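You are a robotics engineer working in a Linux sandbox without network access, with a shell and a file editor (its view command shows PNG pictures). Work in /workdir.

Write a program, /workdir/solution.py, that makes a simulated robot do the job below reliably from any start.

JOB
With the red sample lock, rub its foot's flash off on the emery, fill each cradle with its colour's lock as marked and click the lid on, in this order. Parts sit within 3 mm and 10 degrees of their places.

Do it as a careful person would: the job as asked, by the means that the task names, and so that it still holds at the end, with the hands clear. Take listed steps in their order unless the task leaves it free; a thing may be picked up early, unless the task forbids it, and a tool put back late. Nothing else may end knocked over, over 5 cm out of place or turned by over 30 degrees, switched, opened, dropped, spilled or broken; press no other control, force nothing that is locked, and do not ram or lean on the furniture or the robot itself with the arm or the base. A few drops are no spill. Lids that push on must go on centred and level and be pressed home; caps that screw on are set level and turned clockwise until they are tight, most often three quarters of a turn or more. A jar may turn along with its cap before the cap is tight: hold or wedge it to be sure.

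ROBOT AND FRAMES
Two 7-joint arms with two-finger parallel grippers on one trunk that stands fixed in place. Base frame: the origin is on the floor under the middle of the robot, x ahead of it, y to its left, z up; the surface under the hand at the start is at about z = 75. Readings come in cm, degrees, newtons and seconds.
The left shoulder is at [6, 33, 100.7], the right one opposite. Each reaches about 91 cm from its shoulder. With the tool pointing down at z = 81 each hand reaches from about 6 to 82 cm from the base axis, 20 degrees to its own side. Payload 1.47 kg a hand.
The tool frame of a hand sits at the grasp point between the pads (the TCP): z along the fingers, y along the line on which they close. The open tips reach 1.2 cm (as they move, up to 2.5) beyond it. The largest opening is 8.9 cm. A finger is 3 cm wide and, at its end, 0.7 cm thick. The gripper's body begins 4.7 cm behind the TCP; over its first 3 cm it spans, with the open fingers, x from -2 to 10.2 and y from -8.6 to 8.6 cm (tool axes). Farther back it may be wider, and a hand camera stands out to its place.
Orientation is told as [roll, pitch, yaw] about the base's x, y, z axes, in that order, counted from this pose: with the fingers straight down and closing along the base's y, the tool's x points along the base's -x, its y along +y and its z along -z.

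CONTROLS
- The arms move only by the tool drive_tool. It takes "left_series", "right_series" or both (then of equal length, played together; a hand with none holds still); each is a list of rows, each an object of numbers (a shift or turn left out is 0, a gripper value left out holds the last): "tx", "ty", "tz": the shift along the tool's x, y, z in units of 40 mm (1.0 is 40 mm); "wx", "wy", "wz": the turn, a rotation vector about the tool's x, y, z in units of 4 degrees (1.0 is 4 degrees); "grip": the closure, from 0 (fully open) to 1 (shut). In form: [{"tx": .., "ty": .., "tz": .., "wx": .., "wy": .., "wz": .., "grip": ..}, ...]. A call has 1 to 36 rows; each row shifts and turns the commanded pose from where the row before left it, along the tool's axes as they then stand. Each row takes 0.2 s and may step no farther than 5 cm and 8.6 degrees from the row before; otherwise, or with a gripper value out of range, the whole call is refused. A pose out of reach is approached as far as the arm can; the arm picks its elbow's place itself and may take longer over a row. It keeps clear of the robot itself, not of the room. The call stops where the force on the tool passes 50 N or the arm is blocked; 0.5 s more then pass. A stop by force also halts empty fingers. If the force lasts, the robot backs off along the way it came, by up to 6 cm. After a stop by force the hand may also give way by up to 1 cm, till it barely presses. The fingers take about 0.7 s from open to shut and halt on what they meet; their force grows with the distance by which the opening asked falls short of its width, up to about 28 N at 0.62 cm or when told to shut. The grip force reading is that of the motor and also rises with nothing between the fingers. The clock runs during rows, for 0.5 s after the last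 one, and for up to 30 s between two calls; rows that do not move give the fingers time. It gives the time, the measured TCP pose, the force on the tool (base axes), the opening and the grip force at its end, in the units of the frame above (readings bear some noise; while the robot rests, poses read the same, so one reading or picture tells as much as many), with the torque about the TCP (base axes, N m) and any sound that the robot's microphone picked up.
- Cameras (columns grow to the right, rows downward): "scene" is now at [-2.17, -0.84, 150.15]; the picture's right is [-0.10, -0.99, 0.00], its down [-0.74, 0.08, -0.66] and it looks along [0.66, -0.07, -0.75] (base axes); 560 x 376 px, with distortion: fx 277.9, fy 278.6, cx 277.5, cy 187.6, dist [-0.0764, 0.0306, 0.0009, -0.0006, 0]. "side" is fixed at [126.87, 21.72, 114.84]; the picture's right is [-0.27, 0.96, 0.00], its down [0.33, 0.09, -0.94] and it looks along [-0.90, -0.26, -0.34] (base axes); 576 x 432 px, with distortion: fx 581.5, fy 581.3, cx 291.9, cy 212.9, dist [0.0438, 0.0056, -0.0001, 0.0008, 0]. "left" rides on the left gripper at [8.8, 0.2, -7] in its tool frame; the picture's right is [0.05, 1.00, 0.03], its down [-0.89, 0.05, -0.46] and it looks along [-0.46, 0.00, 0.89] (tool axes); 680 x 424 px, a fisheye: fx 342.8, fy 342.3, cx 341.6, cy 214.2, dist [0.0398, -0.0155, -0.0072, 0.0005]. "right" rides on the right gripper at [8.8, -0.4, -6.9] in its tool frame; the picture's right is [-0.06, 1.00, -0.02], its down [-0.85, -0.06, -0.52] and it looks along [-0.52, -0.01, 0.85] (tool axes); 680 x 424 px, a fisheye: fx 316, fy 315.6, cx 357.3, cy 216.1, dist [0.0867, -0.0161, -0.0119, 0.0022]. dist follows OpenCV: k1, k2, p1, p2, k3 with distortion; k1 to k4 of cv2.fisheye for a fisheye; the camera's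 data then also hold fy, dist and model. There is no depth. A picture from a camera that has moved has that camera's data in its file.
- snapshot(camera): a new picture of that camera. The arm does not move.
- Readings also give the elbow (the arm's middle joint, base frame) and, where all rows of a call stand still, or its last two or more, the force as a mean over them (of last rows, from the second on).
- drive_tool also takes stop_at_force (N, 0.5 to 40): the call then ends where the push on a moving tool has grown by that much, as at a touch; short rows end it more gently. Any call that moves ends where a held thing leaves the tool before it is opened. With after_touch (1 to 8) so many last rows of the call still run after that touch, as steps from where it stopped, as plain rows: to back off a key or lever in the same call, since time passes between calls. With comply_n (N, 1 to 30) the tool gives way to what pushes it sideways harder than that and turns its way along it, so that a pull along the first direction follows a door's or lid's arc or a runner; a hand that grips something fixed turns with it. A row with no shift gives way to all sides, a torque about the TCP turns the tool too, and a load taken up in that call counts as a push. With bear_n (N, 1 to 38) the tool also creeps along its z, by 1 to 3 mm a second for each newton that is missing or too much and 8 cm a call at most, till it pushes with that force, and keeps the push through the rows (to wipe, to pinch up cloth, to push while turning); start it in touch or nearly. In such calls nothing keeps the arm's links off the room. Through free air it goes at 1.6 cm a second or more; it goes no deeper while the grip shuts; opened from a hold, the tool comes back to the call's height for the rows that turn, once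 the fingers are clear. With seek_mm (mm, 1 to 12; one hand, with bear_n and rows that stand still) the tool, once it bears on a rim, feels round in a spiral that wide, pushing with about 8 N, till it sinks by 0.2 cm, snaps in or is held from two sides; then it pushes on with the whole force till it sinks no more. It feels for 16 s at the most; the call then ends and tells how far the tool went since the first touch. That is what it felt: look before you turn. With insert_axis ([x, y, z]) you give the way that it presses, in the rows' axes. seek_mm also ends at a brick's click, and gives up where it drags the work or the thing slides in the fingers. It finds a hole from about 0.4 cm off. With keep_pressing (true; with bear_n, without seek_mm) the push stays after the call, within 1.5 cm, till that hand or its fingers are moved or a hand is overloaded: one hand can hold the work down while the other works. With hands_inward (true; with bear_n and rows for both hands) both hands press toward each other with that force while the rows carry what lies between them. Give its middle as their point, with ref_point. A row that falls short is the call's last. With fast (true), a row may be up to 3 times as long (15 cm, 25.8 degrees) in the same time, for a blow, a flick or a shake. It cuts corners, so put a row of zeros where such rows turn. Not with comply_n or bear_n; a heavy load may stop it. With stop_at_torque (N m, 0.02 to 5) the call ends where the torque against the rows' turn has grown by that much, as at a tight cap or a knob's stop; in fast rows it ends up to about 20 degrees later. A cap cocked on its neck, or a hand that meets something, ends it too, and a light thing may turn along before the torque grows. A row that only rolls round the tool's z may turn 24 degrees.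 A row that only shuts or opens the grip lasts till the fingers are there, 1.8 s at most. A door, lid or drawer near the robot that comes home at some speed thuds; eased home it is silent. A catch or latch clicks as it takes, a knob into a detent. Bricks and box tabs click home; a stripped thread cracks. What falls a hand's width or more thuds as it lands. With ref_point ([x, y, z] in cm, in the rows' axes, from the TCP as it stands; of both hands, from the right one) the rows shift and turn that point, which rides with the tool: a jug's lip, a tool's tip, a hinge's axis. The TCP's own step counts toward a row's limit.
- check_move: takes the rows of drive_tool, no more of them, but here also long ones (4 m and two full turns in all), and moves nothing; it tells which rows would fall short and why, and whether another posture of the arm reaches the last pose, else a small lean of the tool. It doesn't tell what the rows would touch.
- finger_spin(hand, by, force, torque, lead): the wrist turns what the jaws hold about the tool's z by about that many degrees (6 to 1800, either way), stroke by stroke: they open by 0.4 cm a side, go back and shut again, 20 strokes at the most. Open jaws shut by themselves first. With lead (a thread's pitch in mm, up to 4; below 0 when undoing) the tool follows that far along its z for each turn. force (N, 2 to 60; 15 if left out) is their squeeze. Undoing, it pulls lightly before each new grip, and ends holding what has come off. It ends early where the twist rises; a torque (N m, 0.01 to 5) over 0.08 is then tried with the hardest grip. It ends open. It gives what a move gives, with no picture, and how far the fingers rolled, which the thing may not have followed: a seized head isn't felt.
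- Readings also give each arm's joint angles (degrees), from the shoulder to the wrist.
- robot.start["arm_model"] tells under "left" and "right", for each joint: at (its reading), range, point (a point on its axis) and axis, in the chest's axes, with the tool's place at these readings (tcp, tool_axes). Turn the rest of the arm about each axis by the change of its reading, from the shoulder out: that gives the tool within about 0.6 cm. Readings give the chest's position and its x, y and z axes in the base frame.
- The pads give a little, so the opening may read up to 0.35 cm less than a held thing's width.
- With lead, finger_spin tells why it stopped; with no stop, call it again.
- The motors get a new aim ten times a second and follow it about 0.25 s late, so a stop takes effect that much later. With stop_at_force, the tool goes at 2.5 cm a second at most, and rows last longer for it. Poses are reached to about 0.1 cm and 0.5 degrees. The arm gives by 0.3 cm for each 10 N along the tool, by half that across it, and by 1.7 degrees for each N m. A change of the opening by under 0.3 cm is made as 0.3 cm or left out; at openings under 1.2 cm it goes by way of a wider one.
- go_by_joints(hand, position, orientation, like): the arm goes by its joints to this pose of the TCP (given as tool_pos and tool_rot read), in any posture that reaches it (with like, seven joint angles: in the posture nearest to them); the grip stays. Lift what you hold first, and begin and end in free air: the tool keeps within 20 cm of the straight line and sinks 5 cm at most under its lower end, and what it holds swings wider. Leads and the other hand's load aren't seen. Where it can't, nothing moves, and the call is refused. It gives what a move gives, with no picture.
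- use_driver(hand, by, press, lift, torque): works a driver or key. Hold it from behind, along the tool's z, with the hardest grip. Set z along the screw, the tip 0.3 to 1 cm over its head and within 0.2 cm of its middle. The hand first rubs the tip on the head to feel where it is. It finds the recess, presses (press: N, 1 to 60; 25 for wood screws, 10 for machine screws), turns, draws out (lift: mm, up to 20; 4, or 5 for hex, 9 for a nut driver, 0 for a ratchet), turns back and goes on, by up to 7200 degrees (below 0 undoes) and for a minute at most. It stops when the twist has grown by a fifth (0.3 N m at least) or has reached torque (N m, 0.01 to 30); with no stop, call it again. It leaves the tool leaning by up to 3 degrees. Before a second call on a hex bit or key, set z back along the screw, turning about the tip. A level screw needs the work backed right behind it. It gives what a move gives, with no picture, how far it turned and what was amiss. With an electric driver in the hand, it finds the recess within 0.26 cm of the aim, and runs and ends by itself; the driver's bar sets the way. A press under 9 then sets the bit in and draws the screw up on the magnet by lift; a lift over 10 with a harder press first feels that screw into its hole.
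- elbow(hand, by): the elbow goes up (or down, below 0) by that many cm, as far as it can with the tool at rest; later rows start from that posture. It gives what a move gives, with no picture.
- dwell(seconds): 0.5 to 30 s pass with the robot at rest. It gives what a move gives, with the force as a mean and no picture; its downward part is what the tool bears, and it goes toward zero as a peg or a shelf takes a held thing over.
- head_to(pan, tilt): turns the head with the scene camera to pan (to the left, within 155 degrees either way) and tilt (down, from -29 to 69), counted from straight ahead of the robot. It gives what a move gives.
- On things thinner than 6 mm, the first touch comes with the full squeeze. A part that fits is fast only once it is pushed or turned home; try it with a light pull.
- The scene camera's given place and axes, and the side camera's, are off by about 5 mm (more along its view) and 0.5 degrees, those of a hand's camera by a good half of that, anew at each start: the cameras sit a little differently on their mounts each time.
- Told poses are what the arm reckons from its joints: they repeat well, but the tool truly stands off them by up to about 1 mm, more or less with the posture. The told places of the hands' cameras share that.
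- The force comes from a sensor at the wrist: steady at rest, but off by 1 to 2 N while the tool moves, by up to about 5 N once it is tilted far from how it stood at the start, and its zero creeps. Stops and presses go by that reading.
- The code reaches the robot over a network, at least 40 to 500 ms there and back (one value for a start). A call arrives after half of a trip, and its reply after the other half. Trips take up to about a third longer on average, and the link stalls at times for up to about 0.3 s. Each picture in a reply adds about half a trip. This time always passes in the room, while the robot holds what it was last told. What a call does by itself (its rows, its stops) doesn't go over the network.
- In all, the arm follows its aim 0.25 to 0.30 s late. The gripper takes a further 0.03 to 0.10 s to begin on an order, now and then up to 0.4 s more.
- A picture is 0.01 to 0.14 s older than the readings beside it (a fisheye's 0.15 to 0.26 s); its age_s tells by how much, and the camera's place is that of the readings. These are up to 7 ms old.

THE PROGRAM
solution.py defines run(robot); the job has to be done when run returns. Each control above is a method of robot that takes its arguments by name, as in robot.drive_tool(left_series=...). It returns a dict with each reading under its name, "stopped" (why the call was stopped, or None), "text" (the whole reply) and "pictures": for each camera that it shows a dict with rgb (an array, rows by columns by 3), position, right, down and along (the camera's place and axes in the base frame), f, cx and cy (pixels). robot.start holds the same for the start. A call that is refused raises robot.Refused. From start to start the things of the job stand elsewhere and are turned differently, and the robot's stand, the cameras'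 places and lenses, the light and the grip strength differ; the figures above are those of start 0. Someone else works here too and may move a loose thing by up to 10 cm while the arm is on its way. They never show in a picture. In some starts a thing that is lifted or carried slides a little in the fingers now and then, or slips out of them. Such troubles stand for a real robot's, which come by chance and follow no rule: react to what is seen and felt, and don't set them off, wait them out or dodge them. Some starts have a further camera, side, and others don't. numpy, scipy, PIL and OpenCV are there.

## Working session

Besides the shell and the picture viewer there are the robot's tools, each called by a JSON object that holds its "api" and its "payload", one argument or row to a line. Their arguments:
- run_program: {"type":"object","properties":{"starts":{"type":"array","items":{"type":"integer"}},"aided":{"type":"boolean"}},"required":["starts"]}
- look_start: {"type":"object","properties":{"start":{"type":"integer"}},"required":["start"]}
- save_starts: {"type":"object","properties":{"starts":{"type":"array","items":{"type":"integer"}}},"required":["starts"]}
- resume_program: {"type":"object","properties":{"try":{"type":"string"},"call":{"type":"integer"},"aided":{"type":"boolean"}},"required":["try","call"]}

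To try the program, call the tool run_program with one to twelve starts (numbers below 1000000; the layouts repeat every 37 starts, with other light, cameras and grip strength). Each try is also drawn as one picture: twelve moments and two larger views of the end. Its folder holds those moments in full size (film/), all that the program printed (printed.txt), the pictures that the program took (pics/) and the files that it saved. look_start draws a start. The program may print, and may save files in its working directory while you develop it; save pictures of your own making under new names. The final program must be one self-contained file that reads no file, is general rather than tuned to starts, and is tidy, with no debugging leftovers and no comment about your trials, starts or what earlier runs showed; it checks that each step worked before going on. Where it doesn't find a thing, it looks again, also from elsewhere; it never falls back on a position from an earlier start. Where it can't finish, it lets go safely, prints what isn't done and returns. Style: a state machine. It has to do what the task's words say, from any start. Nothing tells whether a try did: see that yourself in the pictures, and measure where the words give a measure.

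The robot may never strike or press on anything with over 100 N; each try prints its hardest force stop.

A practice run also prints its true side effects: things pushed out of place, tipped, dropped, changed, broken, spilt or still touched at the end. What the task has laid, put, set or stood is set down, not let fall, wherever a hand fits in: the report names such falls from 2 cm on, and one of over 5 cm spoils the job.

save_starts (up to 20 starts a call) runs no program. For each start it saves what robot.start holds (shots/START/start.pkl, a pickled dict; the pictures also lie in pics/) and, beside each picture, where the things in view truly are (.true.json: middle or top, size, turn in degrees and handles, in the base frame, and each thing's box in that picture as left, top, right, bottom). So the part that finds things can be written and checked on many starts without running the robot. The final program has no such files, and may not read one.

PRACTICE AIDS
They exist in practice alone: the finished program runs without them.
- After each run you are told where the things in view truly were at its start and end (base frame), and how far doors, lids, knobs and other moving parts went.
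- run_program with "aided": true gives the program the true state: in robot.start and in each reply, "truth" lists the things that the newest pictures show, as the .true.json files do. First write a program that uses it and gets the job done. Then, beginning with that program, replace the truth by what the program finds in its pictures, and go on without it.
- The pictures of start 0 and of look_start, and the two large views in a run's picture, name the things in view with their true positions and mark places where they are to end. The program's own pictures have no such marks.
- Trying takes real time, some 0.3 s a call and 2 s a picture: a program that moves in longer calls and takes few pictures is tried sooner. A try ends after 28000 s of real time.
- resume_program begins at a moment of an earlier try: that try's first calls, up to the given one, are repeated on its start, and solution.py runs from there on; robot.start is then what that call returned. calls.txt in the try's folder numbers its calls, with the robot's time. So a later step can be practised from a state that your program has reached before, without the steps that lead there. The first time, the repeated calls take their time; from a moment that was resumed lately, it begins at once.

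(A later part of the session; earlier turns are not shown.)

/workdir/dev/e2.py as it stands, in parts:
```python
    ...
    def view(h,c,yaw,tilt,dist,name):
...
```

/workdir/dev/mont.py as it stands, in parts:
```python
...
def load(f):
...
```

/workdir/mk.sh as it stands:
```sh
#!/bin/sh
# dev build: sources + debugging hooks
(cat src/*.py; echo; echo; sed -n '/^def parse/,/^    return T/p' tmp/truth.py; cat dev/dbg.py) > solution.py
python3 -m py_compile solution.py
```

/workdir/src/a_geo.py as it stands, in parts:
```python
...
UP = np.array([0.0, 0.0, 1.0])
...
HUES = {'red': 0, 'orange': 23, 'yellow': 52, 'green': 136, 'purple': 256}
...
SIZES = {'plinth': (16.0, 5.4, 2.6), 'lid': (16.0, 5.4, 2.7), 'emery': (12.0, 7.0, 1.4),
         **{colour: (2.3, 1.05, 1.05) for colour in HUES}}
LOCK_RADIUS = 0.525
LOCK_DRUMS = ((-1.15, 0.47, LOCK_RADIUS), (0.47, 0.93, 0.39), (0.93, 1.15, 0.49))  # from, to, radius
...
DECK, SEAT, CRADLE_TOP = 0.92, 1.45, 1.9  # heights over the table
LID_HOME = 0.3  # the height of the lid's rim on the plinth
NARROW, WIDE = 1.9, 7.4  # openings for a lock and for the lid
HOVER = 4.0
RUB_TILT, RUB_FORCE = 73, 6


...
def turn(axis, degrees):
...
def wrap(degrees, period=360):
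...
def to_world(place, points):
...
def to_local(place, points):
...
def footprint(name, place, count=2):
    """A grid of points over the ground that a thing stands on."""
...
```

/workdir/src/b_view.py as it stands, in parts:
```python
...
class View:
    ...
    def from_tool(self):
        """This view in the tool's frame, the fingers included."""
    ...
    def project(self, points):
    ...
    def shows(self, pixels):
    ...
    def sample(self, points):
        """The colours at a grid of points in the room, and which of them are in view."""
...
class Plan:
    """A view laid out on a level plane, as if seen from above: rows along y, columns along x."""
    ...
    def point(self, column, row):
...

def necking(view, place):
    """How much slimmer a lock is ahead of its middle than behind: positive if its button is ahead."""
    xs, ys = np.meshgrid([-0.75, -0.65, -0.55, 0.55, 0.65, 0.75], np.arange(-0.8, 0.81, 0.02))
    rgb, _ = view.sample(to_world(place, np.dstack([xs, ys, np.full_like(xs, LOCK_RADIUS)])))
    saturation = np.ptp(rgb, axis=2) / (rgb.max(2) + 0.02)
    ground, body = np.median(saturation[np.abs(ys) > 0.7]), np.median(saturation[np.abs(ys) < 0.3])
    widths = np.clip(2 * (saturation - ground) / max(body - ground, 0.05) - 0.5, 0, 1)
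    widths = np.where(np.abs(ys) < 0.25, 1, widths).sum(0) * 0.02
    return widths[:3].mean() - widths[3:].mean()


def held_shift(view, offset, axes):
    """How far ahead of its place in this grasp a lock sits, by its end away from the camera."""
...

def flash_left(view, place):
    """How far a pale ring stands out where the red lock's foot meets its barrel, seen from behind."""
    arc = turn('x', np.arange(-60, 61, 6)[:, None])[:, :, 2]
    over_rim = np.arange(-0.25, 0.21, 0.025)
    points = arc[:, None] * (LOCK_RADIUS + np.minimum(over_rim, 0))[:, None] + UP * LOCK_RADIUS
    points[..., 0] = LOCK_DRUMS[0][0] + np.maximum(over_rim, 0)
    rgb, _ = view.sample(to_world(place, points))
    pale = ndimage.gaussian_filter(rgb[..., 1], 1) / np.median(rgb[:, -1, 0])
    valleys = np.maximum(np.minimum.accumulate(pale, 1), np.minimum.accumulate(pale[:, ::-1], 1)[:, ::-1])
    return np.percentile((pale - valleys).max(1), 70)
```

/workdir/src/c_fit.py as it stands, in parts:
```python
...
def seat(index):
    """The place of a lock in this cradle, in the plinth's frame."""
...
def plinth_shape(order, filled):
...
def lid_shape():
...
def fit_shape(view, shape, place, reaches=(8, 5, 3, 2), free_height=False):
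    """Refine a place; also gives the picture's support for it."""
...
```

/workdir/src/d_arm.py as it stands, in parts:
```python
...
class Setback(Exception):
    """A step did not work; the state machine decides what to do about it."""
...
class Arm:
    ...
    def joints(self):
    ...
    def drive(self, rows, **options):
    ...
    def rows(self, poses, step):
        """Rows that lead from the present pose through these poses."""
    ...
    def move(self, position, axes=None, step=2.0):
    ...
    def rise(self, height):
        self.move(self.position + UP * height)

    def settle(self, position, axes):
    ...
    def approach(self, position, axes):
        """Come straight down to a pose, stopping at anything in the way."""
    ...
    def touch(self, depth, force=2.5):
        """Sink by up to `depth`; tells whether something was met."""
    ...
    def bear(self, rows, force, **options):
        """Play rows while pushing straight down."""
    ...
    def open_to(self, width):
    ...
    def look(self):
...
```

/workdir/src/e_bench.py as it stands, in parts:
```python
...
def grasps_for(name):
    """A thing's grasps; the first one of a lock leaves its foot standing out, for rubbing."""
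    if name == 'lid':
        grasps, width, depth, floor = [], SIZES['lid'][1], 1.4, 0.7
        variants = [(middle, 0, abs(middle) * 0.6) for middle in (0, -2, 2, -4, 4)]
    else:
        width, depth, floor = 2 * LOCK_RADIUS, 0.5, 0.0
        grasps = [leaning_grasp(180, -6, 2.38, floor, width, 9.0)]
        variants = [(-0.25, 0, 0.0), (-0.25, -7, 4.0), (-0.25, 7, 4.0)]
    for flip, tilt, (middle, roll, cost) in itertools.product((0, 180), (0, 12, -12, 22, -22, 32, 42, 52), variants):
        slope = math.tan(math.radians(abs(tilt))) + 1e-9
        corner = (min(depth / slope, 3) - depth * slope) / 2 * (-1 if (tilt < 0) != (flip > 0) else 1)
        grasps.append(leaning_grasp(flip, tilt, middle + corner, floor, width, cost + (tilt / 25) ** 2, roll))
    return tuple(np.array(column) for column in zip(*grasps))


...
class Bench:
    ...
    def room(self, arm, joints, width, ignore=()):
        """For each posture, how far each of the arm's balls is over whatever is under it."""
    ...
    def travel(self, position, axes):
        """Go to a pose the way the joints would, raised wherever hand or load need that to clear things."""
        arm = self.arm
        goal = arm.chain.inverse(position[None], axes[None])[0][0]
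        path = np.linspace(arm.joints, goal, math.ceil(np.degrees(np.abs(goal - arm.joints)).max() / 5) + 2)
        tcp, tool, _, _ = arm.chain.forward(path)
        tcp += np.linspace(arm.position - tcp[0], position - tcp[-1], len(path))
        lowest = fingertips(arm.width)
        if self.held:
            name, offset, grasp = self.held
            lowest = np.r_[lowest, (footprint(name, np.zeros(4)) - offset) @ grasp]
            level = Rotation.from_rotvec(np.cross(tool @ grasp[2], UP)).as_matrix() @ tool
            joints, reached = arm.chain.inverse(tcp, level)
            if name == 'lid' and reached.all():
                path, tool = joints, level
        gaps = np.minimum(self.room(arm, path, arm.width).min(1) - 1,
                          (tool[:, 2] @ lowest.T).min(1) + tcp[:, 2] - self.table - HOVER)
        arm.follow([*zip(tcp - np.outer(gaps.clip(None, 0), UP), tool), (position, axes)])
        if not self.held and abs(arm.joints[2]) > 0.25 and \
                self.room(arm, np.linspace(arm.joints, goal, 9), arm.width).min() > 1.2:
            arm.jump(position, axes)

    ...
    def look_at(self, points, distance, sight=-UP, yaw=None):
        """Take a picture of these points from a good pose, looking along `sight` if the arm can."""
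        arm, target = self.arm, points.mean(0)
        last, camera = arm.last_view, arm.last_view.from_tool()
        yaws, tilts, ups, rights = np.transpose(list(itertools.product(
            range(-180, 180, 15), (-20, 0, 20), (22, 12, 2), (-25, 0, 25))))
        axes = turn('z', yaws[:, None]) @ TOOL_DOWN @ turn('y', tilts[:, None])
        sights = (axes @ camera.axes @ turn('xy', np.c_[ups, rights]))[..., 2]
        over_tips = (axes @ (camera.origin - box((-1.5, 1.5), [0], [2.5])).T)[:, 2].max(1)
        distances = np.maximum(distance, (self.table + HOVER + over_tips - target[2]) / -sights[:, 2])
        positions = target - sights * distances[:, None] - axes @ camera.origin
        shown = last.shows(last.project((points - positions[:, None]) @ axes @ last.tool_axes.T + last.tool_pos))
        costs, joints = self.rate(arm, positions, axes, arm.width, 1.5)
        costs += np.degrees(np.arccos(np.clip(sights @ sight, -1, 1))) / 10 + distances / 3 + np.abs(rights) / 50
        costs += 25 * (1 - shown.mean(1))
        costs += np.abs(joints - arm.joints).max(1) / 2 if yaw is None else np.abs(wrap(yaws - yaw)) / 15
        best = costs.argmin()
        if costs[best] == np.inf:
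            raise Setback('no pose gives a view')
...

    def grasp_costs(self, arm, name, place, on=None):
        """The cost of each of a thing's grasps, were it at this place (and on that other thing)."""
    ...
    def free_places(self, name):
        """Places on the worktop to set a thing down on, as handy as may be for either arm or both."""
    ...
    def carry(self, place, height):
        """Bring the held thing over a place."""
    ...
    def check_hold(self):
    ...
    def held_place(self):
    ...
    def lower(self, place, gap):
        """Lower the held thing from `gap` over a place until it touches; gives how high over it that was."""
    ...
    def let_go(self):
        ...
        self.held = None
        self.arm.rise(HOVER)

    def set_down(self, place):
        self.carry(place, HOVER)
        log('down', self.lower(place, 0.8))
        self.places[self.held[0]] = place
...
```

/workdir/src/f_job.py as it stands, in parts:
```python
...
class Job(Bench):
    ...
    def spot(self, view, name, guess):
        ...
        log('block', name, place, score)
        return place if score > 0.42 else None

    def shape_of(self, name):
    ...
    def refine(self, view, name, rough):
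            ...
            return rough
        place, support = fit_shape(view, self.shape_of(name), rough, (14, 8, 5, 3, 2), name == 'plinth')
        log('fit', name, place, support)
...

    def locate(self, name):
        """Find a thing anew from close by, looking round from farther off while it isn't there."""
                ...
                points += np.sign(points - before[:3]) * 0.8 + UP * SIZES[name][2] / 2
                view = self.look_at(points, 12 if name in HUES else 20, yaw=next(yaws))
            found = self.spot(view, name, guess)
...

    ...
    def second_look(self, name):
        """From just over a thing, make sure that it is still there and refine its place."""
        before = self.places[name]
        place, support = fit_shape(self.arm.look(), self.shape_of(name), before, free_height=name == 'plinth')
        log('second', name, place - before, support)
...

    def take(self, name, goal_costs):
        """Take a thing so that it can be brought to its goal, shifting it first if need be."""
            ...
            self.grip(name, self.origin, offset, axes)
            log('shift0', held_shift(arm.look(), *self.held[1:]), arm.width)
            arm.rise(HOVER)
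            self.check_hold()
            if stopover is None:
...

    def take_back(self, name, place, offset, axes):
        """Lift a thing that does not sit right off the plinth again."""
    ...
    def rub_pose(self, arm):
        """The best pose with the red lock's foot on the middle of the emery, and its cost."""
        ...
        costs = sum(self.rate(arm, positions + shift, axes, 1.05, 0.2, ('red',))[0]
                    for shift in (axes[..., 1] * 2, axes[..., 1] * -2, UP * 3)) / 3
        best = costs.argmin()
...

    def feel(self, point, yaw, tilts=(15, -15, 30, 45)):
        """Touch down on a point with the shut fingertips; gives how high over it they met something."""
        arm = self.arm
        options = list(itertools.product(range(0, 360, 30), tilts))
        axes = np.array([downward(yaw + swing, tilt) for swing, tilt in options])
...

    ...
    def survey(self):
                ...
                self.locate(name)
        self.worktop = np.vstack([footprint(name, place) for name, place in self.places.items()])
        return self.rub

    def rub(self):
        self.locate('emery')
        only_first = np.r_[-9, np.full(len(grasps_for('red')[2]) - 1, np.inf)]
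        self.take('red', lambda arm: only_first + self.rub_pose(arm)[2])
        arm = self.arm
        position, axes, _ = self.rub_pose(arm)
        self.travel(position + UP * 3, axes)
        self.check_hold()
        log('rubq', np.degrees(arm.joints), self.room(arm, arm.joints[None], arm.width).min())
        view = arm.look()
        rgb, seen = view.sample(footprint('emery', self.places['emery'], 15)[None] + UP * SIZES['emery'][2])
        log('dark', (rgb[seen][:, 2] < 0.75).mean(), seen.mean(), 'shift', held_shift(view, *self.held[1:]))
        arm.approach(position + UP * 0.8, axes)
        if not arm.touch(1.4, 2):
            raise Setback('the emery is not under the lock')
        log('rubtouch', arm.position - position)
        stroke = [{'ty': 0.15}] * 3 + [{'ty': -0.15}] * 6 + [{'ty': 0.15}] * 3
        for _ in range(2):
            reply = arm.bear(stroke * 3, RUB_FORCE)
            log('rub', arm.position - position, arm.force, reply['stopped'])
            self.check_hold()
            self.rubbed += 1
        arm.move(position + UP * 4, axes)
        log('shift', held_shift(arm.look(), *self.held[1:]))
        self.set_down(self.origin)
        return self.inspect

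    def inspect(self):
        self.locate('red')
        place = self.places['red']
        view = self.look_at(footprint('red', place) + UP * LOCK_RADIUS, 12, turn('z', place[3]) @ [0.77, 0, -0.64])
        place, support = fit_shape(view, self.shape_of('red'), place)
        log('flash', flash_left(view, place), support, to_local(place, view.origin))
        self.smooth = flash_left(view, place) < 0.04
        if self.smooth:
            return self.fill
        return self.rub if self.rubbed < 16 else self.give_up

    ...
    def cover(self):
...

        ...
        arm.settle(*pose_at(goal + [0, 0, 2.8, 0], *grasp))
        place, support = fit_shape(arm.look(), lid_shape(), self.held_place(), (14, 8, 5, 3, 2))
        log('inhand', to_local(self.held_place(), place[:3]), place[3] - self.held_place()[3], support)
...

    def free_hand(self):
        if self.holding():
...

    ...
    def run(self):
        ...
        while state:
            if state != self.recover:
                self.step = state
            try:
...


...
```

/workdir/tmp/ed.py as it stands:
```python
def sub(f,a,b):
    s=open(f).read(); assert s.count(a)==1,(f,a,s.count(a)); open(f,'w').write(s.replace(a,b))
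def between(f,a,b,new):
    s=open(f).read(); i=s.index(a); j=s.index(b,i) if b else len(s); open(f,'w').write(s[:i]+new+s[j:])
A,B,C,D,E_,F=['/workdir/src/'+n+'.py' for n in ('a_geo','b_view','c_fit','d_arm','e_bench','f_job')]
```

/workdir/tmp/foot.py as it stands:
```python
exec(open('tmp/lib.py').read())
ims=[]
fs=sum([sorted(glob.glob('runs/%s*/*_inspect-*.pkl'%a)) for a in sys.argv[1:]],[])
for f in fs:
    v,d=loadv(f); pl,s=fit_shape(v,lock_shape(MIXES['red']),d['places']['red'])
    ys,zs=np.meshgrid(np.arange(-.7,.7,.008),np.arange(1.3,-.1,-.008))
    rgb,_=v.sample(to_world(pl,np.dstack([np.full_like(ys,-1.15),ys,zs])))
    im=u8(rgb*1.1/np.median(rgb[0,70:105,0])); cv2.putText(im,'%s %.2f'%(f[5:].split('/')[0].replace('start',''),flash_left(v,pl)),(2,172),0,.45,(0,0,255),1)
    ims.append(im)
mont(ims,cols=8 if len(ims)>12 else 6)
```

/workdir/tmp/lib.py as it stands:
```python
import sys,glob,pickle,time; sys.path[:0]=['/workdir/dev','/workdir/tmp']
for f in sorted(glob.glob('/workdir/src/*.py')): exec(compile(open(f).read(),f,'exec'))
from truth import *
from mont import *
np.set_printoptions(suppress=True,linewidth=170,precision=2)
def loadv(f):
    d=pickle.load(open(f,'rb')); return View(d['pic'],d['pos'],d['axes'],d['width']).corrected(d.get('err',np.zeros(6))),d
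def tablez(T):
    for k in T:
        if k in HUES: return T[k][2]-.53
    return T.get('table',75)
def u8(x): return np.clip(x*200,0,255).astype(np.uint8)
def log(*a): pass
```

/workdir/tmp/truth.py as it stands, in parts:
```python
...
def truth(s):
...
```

```bash
cd /workdir && for s in 1 2 3; do grep -E 'ground|down' runs/018_start$s/log.txt | awk '{printf "%s%s ",substr($2,1,1),$3}'; python3 -c "
exec(open('tmp/lib.py').read()); T=truth($s); print(T['table'],T['red'][2],T['plinth'][2],T['lid'][2], pickle.load(open(glob.glob('runs/018_start$s/020*')[0],'rb'))['table'])"; done
cat > tmp/blk.py <<'E'
def spot_block(view, table, name):
    """The place of the lid or the emery, a dark block with four straight edges, and how sure that is."""
    length, width, height = SIZES[name]
    plan = Plan(view, table, int(13 * (view.origin[2] - table)))
    size, cell = len(plan.rgb), plan.cell
    shade = np.log(np.clip(cv2.GaussianBlur(plan.rgb, (0, 0), 0.8), 0.15, 1.2))
    level, cool = shade.mean(2), shade[..., 1:].mean(2) - shade[..., 0]
    grey = (np.ptp(shade, axis=2) < 0.55) & (level > -1.6)
    if name == 'lid':
        filling = np.clip((cool - np.median(cool[plan.seen & grey & (level > -0.3)])) / 0.05, 0, 1)
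        darkness = 2 * cool - level
    else:
        filling = np.clip((-level - 0.15) / 0.2, 0, 1) * (shade[..., 2] - shade[..., 1] < 0.01)
        darkness = -level / 2
    layers = np.dstack([darkness, filling * grey, plan.seen]).astype(np.float32)
    eye = (view.origin[:2] - plan.corner) / cell
    grow = (view.origin[2] - table) / (view.origin[2] - table - height)
    best, place = 0, None
    halves = np.array([length, width]) / 2 / cell
    for yaw in range(0, 180, 4):
        spin = turn('z', yaw)[:2, :2]
        start = size / 2 - spin @ [size / 2, size / 2]
        foot, top = (cv2.warpAffine(layers, np.c_[spin * scale, eye + (start - eye) * scale], (size, size),
                                    flags=cv2.INTER_LINEAR | cv2.WARP_INVERSE_MAP) for scale in (1, grow))
        sides = []
        for axis in (0, 1):
            strip = (1, int(1.8 * halves[1])) if axis == 0 else (int(1.8 * halves[0]), 1)
            ahead = np.indices((size, size))[1 - axis] - ((eye - start) @ spin)[axis]
            for sign in (-1, 1):
                edges = []
                for layer in (foot, top):
                    step = np.roll(layer[..., 0], sign, 1 - axis) - np.roll(layer[..., 0], -sign, 1 - axis)
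                    edge = cv2.blur(np.where(layer[..., 2] > 0.99, np.clip(step / 0.15, 0, 1), 0.3), strip)
                    edges.append(np.roll(edge, -sign * round(halves[axis]), 1 - axis))
                sides.append(np.where((sign * ahead < -halves[axis]) & (name == 'lid'), *edges))
        inside = cv2.blur(np.where(top[..., 2] > 0.99, top[..., 1], 0.3), tuple((1.7 * halves).astype(int).tolist()))
        _, score, _, peak = cv2.minMaxLoc(inside * (np.min(sides, axis=0) + np.mean(sides, axis=0)) / 2)
        if score > best:
            best, place = score, np.r_[plan.point(*(start + spin @ peak)), yaw]
    return place, best
E
cat > tmp/tblk.py <<'E'
exec(open('tmp/lib.py').read())
if len(sys.argv)<3: exec(open('tmp/blk.py').read())
name=sys.argv[1]; good={};bad=[];t=time.time();n=0
for f in sorted(glob.glob('runs/01[5678]_*/*.pkl')):
    if '018' in f and int(f.split('/')[2][:3])>(19 if 'start3' not in f else 51): continue
    d=pickle.load(open(f,'rb'))
    if 'pic' not in d: continue
    s=int(f.split('/')[1].split('start')[1]); T0=truth(s); tb=tablez(T0)
    if d['pic']['position'][2]-tb<18 or d.get('held'): continue
    v,d=loadv(f); T=d['truth'].get(name)
    pl,sc=spot_block(v,tb,name); n+=1
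    vis=0 if T is None else v.shows(v.project(footprint(name,np.r_[T[:2],tb+1,T[3]],5))).mean()
    ok=T is not None and pl is not None and np.linalg.norm(pl[:2]-T[:2])<2 and abs(wrap(pl[3]-T[3]-(90 if name=='emery' else 0),180))<10
    if ok: good.setdefault(s,[]).append('%.2f%s'%(sc,'' if vis>.99 else 'p')+('(%.1f)'%np.linalg.norm(pl[:2]-T[:2]) if np.linalg.norm(pl[:2]-T[:2])>.7 else ''))
    else: bad.append((round(sc,2),f[5:22],round(float(vis),1)))
for s in good: print(s,*sorted(good[s]))
print(sorted(bad)[::-1][:10]); print('missed',[b for b in bad if b[2]>.9],(time.time()-t)/n)
E
python3 tmp/tblk.py lid & python3 tmp/tblk.py emery > tmp/o.txt; wait; cat tmp/o.txt
```

```text
g-0.14 d-0.17 g-0.15 d-0.17 g-0.16 d-0.07 g-0.16 d-0.16 g-0.15 d-0.18 g-0.17 d-0.15 g-0.14 g-0.16 g-0.17 g-0.14 g-0.14 d0.64 74.2 74.8 75.2 75.6 74.43454639465016
g-0.11 d-0.05 g-0.13 g-0.10 d-0.12 g-0.12 g-0.19 g-0.11 d-0.13 g-0.13 g-0.34 g-0.13 g-0.12 d-0.10 g-0.13 g-0.10 d0.08 g-0.10 d-0.07 g-0.07 g-0.09 g-0.09 g-0.07 g-0.46 g-0.09 g-0.08 74.9 75.4 75.8 76.2 75.03629321719609
0 0.39p 0.41p 0.44p 0.48p 0.51p 0.57p 0.57p 0.74p(0.8) 0.90p 0.93 0.99 1.00
1 0.44p 0.50p(0.7) 0.88(0.8) 0.97 1.00 1.00 1.00 1.00 1.00 1.00(0.9)
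12 0.48p 0.72p 0.96 1.00 1.00
16 1.00 1.00 1.00(0.8)
18 0.92p 0.93p 0.97 1.00 1.00
22 1.00 1.00 1.00
6 0.40p 0.94p 1.00
8 0.24p(0.9) 0.29 0.33p 0.79p 0.99 1.00
4 0.24p 0.45 0.99 1.00 1.00 1.00 1.00 1.00
2 0.28p 0.32p 0.40p(0.7) 1.00 1.00 1.00 1.00 1.00
3 0.31p 0.32p 0.33p 0.42p 0.45p(0.9) 0.47p 0.66p 0.74p(0.9) 0.84p 0.87 0.90 0.93 0.94 0.99 1.00 1.00 1.00
5 0.38p 0.43p 0.44p 0.47p 0.53 0.54p 0.61 0.62p 0.73 0.73 0.86p 1.00 1.00
[(0.42, '018_start5/019_wi', 0.6), (0.41, '018_start5/010_wi', 0.2), (0.4, '018_start5/009_wi', 0.0), (0.4, '018_start1/008_wi', 0.1), (0.4, '017_start0/016_wi', 0.0), (0.4, '017_start0/010_wi', 0.0), (0.38, '018_start1/002_wi', 0.2), (0.35, '018_start5/016_wi', 0.4), (0.35, '018_start1/003_wi', 0.5), (0.35, '017_start4/007_wi', 0.0)]
missed [] 0.5538244575034571
0 0.42p 0.59p 0.59p 0.63p 0.65p 0.67p 0.69 0.69p 0.80 0.82
1 0.62p 0.64 0.66 0.69p
12 0.77p
16 0.92p
18 0.59p(0.7)
22 0.77p
6 0.57p
8 0.61
4 0.44 0.57 0.64p
2 0.47p 0.68 0.74
3 0.36p 0.45p 0.60 0.67p
5 0.35p(1.1) 0.40p 0.47 0.50 0.56 0.65
[(0.9, '018_start2/002_wi', 0.0), (0.9, '017_start0/033_fi', 0.0), (0.88, '018_start2/003_lo', 0.0), (0.84, '017_start0/054_fi', 0.0), (0.83, '016_start16/001_w', 0.0), (0.82, '018_start2/004_wi', 0.0), (0.8, '018_start1/006_lo', 0.0), (0.8, '017_start0/038_fi', 0.0), (0.79, '016_start22/001_w', 0.0), (0.76, '018_start5/005_wi', 0.0)]
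missed [] 0.5394960468961992Traceback (most recent call last):
  File "<string>", line 2, in <module>
    exec(open('tmp/lib.py').read()); T=truth(2); print(T['table'],T['red'][2],T['plinth'][2],T['lid'][2], pickle.load(open(glob.glob('runs/018_start2/020*')[0],'rb'))['table'])
                                                                  ~^^^^^^^
KeyError: 'red'
```

```bash
cd /workdir && python3 - <<'E'
exec(open('tmp/ed.py').read())
sub('tmp/blk.py',"np.clip((-level - 0.15) / 0.2, 0, 1) * (shade[..., 2] - shade[..., 1] < 0.01)","np.clip((-level - 0.1) / 0.15, 0, 1) * (shade[..., 2] - shade[..., 0] < 0.02)")
sub('tmp/blk.py',"darkness = -level / 2","darkness = -level")
sub('tmp/tblk.py',"name=sys.argv[1];","""EM={}
for f in sorted(glob.glob('runs/01[5678]_*/0[0-5]*.pkl')):
    T=pickle.load(open(f,'rb')).get('truth',{})
    if 'emery' in T: EM[int(f.split('/')[1].split('start')[1])]=T['emery']
name=sys.argv[1];""")
sub('tmp/tblk.py',"T=d['truth'].get(name)","T=d['truth'].get(name) if name=='lid' else EM.get(s)")
E
python3 tmp/tblk.py emery
```

```text
0 0.50p 0.72p 0.74p 0.79p 0.83p 0.84p 0.93 0.95p 0.98p 0.99 1.00 1.00 1.00
1 0.37p 0.84p 0.89(0.7) 0.91 0.91 0.92 0.95p 0.97(1.0) 0.99
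12 0.97 0.99p
16 0.94p 0.99(0.8) 1.00(0.8)
18 0.81p(0.9)
22 0.79p 0.88p 1.00(0.8)
6 0.84p 0.88 0.91
8 0.73
4 0.47p(1.0) 0.52p 0.68 0.85 0.85p 0.94p
2 0.57p 0.86 0.90 0.97 0.98 1.00 1.00
3 0.31p(0.9) 0.44p 0.47p(0.7) 0.54p 0.68p 0.83 0.86p 0.92 0.96p
5 0.37p(0.7) 0.40p(1.1) 0.45p 0.71(1.6) 0.72 0.81 0.81 0.94 0.98
[(0.62, '018_start5/004_wi', 0.0), (0.53, '016_start16/016_l', 0.0), (0.52, '016_start18/001_w', 0.1), (0.5, '015_start0/017_wi', 0.2), (0.49, '016_start8/016_re', 0.0), (0.48, '018_start3/009_wi', 0.0), (0.47, '018_start5/007_wi', 0.1), (0.47, '018_start2/009_lo', 0.0), (0.47, '017_start4/008_wi', 0.0), (0.47, '015_start0/016_re', 0.0)]
missed [] 0.48250552352148157
```

```bash
cd /workdir && python3 - <<'E'
exec(open('tmp/ed.py').read())
sub('tmp/blk.py',"""        _, score, _, peak = cv2.minMaxLoc(inside * (np.min(sides, axis=0) + np.mean(sides, axis=0)) / 2)
""","""        scores = inside * (np.min(sides, axis=0) + np.mean(sides, axis=0)) / 2
        _, score, _, peak = cv2.minMaxLoc(0.8 * scores + 0.2 * cv2.GaussianBlur(scores, (0, 0), 1.5))
""")
between(B,'def spot_block','def necking',open('tmp/blk.py').read()+'\n\n')
between(B,'def flash_left',None,'''def neck_in_cradle(view, place):
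    """How rugged a cradle's inside looks along its length, as it does with a lock in it, and
    how far ahead of its place the lock's neck is, by the two dark pockets beside it."""
    xs, ys = np.meshgrid(np.arange(-1.0, 1.6, 0.05), np.arange(-0.48, 0.49, 0.06))
    rgb, _ = view.sample(to_world(place, np.dstack([xs, ys, np.full_like(xs, LOCK_RADIUS)])))
    shade = ndimage.gaussian_filter(np.log(rgb.max(2) + 0.1), (1, 1.3))
    pockets = ndimage.black_tophat(shade, (1, 15), mode='nearest')
    rugged = ndimage.black_tophat(shade[:, xs[0] < 1.1], (1, 15), mode='nearest').max(1).mean()
    beside = ndimage.uniform_filter1d(pockets[np.abs(ys[:, 0]) > 0.33].mean(0) - 0.5 * pockets[np.abs(ys[:, 0]) < 0.2].min(0), 7)
    return rugged, xs[0, beside.argmax()] - np.mean(LOCK_DRUMS[1][:2])


def flash_left(view, place):
    """How far the flash's pale nub and ring stand out on the red lock's foot, seen from behind."""
    foot = LOCK_DRUMS[0][0]
    arc = turn('x', np.arange(-60, 61, 6)[:, None])[:, :, 2]
    over_rim = np.arange(-0.25, 0.21, 0.025)
    rim = arc[:, None] * (LOCK_RADIUS + np.minimum(over_rim, 0))[:, None]
    rim[..., 0] = foot + np.maximum(over_rim, 0)
    ys, zs = np.meshgrid(np.arange(-0.3, 0.31, 0.025), np.arange(-0.2, 0.21, 0.025))
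    ridges = []
    for points in (rim, np.dstack([np.full_like(ys, foot), ys, zs])):
        rgb, _ = view.sample(to_world(place, points + UP * LOCK_RADIUS))
        pale = ndimage.gaussian_filter(rgb[..., 1], 1) / np.median(rgb[:, -1, 0])
        valleys = np.maximum(np.minimum.accumulate(pale, 1), np.minimum.accumulate(pale[:, ::-1], 1)[:, ::-1])
        ridges.append(np.percentile((pale - valleys).max(1), 75))
    return ridges


''')
sub('tmp/foot.py',"'%s %.2f'%(f[5:].split('/')[0].replace('start',''),flash_left(v,pl))","'%s %.2f %.2f'%(f[5:].split('/')[0].replace('start',''),*flash_left(v,pl))")
E
cat > tmp/seat.py <<'E'
exec(open('tmp/lib.py').read())
O=['green','yellow','red','purple','orange']; full=[];empty=[]
for f in sum([sorted(glob.glob('runs/%s*/*.pkl'%a)) for a in sys.argv[1:]],[]):
    if not any(k in f for k in ('locate-recover','locate-cover','read_plinth','review')): continue
    d=pickle.load(open(f,'rb')); T=d['truth'].get('plinth'); o=np.array(d['pic']['position'])
    if T is None or np.linalg.norm(o[:2]-T[:2])>6 or o[2]-T[2]>23: continue
    v,d=loadv(f)
    pl,s=fit_shape(v,plinth_shape(O,d['filled']),np.r_[T[:2],T[2]-.95,T[3]])
    for i,c in enumerate(O):
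        se=np.r_[to_world(pl,seat(i)[:3]),pl[3]-90]; r,n=neck_in_cradle(v,se); L=d['truth'].get(c)
        e=None if L is None else to_local(np.r_[to_world(np.r_[T[:2],T[2]-.95,T[3]],seat(i)[:3]),T[3]-90],L[:3])-[-.32,0,.525]
        if e is not None and np.linalg.norm(e)<1: full.append((round(float(r),2),round(float(n),2),round(float(e[0]),2),round(float(e[2]),1),c[0]+f[5:8]+'_'+f.split('start')[1][:6]))
        elif L is not None or c not in d['filled']: empty.append((round(float(r),2),c[0]+f[5:8]+'_'+f.split('start')[1][:6]))
print(len(full),sorted(full)[:8]); print(len(empty),sorted(empty)[-8:]); k=sorted(full,key=lambda r:r[1]); print(k[:6],k[-6:]); print('high',[r for r in full if r[3]>.15])
E
python3 tmp/seat.py 017 018; python3 tmp/foot.py 017 018
```

```text
52 [(0.06, 0.05, 0.03, 0.1, 'r018_3/068_'), (0.07, -0.1, -0.09, 0.1, 'g018_3/068_'), (0.08, -0.1, -0.12, -0.0, 'p018_3/068_'), (0.17, 0.05, -0.0, -0.0, 'r018_1/090_'), (0.17, 0.05, 0.01, -0.0, 'g018_2/041_'), (0.18, 0.05, -0.0, -0.0, 'r018_1/092_'), (0.19, 0.0, -0.01, -0.0, 'y017_0/063_'), (0.19, 0.0, 0.04, -0.0, 'o017_0/063_')]
78 [(0.16, 'r018_2/125_'), (0.17, 'p018_5/071_'), (0.18, 'g018_5/020_'), (0.18, 'o018_2/041_'), (0.18, 'r018_2/031_'), (0.18, 'r018_5/054_'), (0.19, 'r018_2/083_'), (0.23, 'r018_1/006_')]
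[(0.26, -0.15, -0.09, -0.0, 'g018_1/090_'), (0.26, -0.1, -0.09, -0.0, 'g018_1/085_'), (0.26, -0.1, -0.14, -0.0, 'y018_1/085_'), (0.22, -0.1, -0.09, -0.0, 'g018_1/092_'), (0.25, -0.1, -0.14, -0.0, 'y018_1/092_'), (0.28, -0.1, -0.1, -0.0, 'o018_2/069_')] [(0.34, 0.5, -0.08, -0.0, 'p018_2/083_'), (0.32, 0.5, -0.1, -0.0, 'y018_2/097_'), (0.24, 0.5, -0.06, 0.1, 'p018_3/062_'), (0.26, 0.55, 0.0, -0.0, 'g018_3/062_'), (0.25, 0.6, -0.02, -0.0, 'g018_2/069_'), (0.24, 0.6, -0.02, -0.0, 'g018_2/097_')]
high []
```

View /workdir/tmp/m.png

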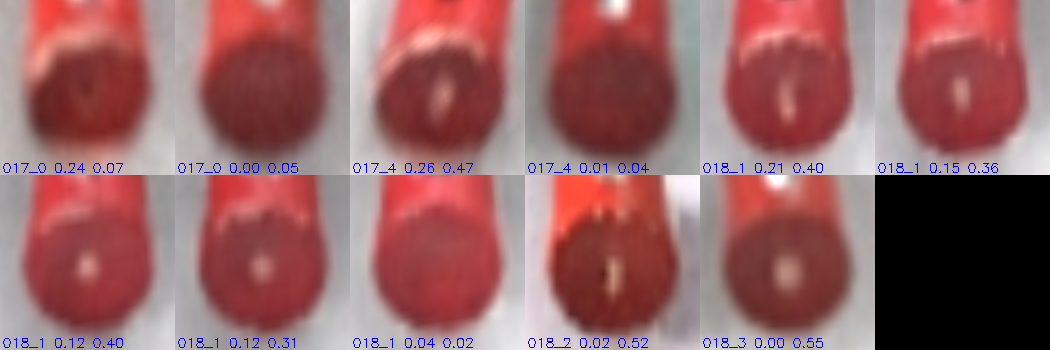

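```bash
cd /workdir && python3 - <<'E'
exec(open('tmp/ed.py').read())
sub(B,"    return ridges\n","    return max(ridges)\n")
sub('tmp/foot.py',"'%s %.2f %.2f'%(f[5:].split('/')[0].replace('start',''),*flash_left(v,pl))","'%s %.2f'%(f[5:].split('/')[0].replace('start',''),flash_left(v,pl))")
sub(D,"""        self.move(self.position + UP * height)
""","""        self.drive(self.rows([(self.position + UP * height, self.axes)], 1.5))
""")
sub(E_,"[], SIZES['lid'][1], 1.4, 0.7","[], SIZES['lid'][1], 1.6, 0.4")
sub(E_,"""(footprint(name, np.zeros(4)) - offset) @ grasp]""","""(footprint(name, np.zeros(4)) - offset - UP * SAG * (name == 'lid')) @ grasp]""")
sub(A,"HOVER = 4.0\n","HOVER = 4.0\nSAG = 1.0  # room for the lid to slide down in the fingers\n")
sub(A,"RUB_TILT, RUB_FORCE = 73, 6","RUB_TILT, RUB_FORCE, STROKE = 73, 6, 2.2")
sub(E_,"""        self.carry(place, HOVER)
        log('down', self.lower(place, 0.8))""","""        self.carry(place, HOVER)
        log('down', self.lower(place, SIZES[self.held[0]][2]))""")
sub(F,"axes[..., 1] * 2, axes[..., 1] * -2","axes[..., 1] * STROKE, axes[..., 1] * -STROKE")
sub(F,"return place if score > 0.42 else None","return place if score > 0.6 else None")
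sub(F,"(14, 8, 5, 3, 2), name == 'plinth')","(14, 8, 5, 3, 2))")
sub(F,"self.shape_of(name), before, free_height=name == 'plinth')","self.shape_of(name), before)")
sub(F,"12 if name in HUES else 20","12 if name in HUES or name == 'plinth' and self.order else 20")
sub(F,"""            log('shift0', held_shift(arm.look(), *self.held[1:]), arm.width)
            arm.rise(HOVER)
""","""            arm.rise(HOVER)
            log('shift0', held_shift(arm.look(), *self.held[1:]), arm.width)
""")
sub(F,"def feel(self, point, yaw, tilts=(15, -15, 30, 45)):","def feel(self, point, yaw):")
sub(F,"range(0, 360, 30), tilts))","range(0, 360, 30), (0, 15, -15, 30, 45)))")
between(F,"        self.worktop = np.vstack","    def free_hand",'''        self.worktop = np.vstack([footprint(name, place) for name, place in self.places.items()])
        for place in self.free_places('red')[:1]:
            self.table += self.feel(place[:3], 0)
            log('table', self.table, self.table - place[2])
            self.arm.rise(HOVER)
        for place in self.places.values():
            place[2] = self.table
        return self.rub

    def rub(self):
        self.locate('emery')
        only_first = np.r_[-9, np.full(len(grasps_for('red')[2]) - 1, np.inf)]
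        self.take('red', lambda arm: only_first + self.rub_pose(arm)[2])
        arm = self.arm
        position, axes, _ = self.rub_pose(arm)
        self.travel(position + UP * 3, axes)
        self.check_hold()
        log('rubq', np.degrees(arm.joints), self.room(arm, arm.joints[None], arm.width).min())
        view = arm.look()
        rgb, seen = view.sample(footprint('emery', self.places['emery'], 15)[None] + UP * SIZES['emery'][2])
        log('dark', (rgb[seen][:, 2] < 0.75).mean(), seen.mean(), 'shift', held_shift(view, *self.held[1:]))
        arm.approach(position + UP * 0.8, axes)
        if not arm.touch(1.4, 2):
            raise Setback('the emery is not under the lock')
        log('rubtouch', arm.position - position)
        contact = arm.position[2]
        strokes = [{'ty': way * STROKE / 8} for way in (1, 1, -1, -1, -1, -1, 1, 1)] * 4
        for _ in range(6):
            reply = arm.bear(strokes, RUB_FORCE)
            log('rub', arm.position[2] - contact, arm.force, reply['stopped'])
            self.check_hold()
            if arm.position[2] < contact - 0.45:  # the lock has crept back; the fingers would rub next
                break
        arm.rise(3)
        log('shift', held_shift(arm.look(), *self.held[1:]))
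        self.rubbed += 1
        self.set_down(self.origin)
        return self.inspect

    def inspect(self):
        self.locate('red')
        place = self.places['red']
        view = self.look_at(footprint('red', place) + UP * LOCK_RADIUS, 12, turn('z', place[3]) @ [0.77, 0, -0.64])
        place, support = fit_shape(view, self.shape_of('red'), place)
        log('flash', flash_left(view, place), support, to_local(place, view.origin))
        self.smooth = flash_left(view, place) < 0.11
        if self.smooth:
            return self.review
        return self.rub if self.rubbed < 8 else self.give_up

    def review(self):
        view = self.locate('plinth')
        log('review', [neck_in_cradle(view, self.cradle(colour)) for colour in self.filled])
        return self.fill if len(self.filled) < len(HUES) else self.cover

    def cradle(self, colour):
        plinth, place = self.places['plinth'], seat(self.order.index(colour))
        return np.r_[to_world(plinth, place[:3]), plinth[3] + place[3]]

    def fill(self):
        colour = min(sorted(set(HUES) - set(self.filled)), key=lambda each: np.linalg.norm(
            self.places.get(each, self.centre)[:3] - self.arm.chain.shoulder))
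        _, axes, costs = grasps_for(colour)
        unfit = np.where((np.abs(axes[:, 2, 1]) > 0.01) | (np.arange(len(costs)) == 0), np.inf, 0)
        self.take(colour, lambda arm: self.grasp_costs(arm, colour, self.cradle(colour), 'plinth') + unfit)
        _, offset, axes = self.held
        goal = self.cradle(colour)
        self.carry(np.r_[to_world(goal, [-1.5 * np.sign(axes[0, 0]), 0, 0]), goal[3]], HOVER - SEAT)
        self.second_look('plinth')
        shift = held_shift(self.arm.last_view, offset, axes)
        log('shift1', shift)
        if abs(shift) > 0.45:
            raise Setback(f'the {colour} lock has slid in the fingers')
        self.held = colour, offset - [shift, 0, 0], axes
        height = self.lower(self.cradle(colour), 1.2)
        log('placed', colour, height)
        self.arm.look()
        self.let_go()
        self.filled.append(colour)
        return self.review

    def cover(self):
        def goals():
            return [self.places['plinth'] + [0, 0, LID_HOME, flip] for flip in (0, 180)]

        def costs(arm):
            return np.array([self.grasp_costs(arm, 'lid', goal, 'plinth') for goal in goals()])

        index = self.take('lid', lambda arm: costs(arm).min(0))
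        arm, (_, offset, axes) = self.arm, self.held
        goal = goals()[costs(arm)[:, index].argmin()]
        self.carry(goal, HOVER + SAG - LID_HOME)
        view, expected = arm.look(), self.held_place()
        place, support = max((fit_shape(view, lid_shape(), expected - [0, 0, sunk, 0], (14, 8, 5, 3, 2), True)
                              for sunk in (0, 0.5, 1, 1.5)), key=lambda fit: fit[1])
        slide = to_local(expected, place[:3]) * [1, 0, 1]
        log('inhand', to_local(expected, place[:3]), place[3] - expected[3], support)
        if support < 0.2:
            raise Setback('the lid has turned in the fingers')
        self.held = 'lid', offset - slide * (np.abs(slide) > 0.2), axes
        arm.sounds.clear()
        height = self.lower(goal, 1.8)
        arm.look()
        log('lid', height)
        if height > 0.15:
            reply = arm.bear([{}] * 4, 4, seek_mm=3)
            log('seek', to_local(goal, self.held_place()[:3]), reply['stopped'])
            arm.look()
        self.laid = self.held_place(), *self.held[1:]
        self.let_go()
        return self.press

    def press(self):
        arm, place = self.arm, self.laid[0]
        top = np.r_[place[:2], self.table + LID_HOME + SIZES['lid'][2]]
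        log('lidtop', self.feel(top, place[3]))
        for force in (10, 16, 24, 31, 38):
            if 'snap' not in arm.sounds:
                arm.bear([{}] * 8, force)
                log('press', force, arm.sounds, arm.force)
        arm.rise(3)
        for x in (-5, 5):
            log('lidend', self.feel(top + turn('z', place[3]) @ [x, 0, 0], place[3]))
            arm.rise(2)
        arm.look()
        if 'snap' not in arm.sounds:
            self.step = self.cover
            self.take_back('lid', *self.laid)
        self.covered = True
        return self.finish

    def recover(self):
        """Get the hand free and see anew how things stand, then take up the step that failed."""
        if self.arm:
            self.arm.rise(max(self.table + 7 - self.arm.position[2], 1))
            self.free_hand()
            if 'lid' in self.places:
                self.locate('lid')
        return self.review if self.step in (self.fill, self.cover) else self.step

''')
sub(F,"""                if state != self.recover:
                    self.setbacks = 0""","""                if state not in (self.recover, self.review, self.cover):
                    self.setbacks = 0""")
sub(E_,"""        arm, target = self.arm, points.mean(0)
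        last, camera = arm.last_view, arm.last_view.from_tool()""","""        arm, target = self.arm, points.mean(0)
        arm.open_to(NARROW)
        last, camera = arm.last_view, arm.last_view.from_tool()""")
E
./mk.sh; cat > tmp/sum.py <<'E'
exec(open('/workdir/tmp/lib.py').read())
import re
O=['green','yellow','red','purple','orange']
for r in sum([sorted(glob.glob('/workdir/runs/%s*'%a),key=lambda r:int(r.split('start')[1])) for a in sys.argv[1:]],[]):
    out=[]
    for l in open(r+'/log.txt'):
        w=l.split()
        if w[1] in('SETBACK','MOVED','inhand','lid','seek','lidtop','lidend','table'): out.append(l.strip()[:120].replace('.00',''))
        elif w[1]=='CALL': out.append(' '.join(w[:3]+w[10:18]))
        elif w[1] in('flash','rub','shift1','press'): out.append(w[1][0]+w[2])
    print(r.split('/')[-1],'; '.join(out)[:1800],'\n')
E
```

```text
(no output)
```

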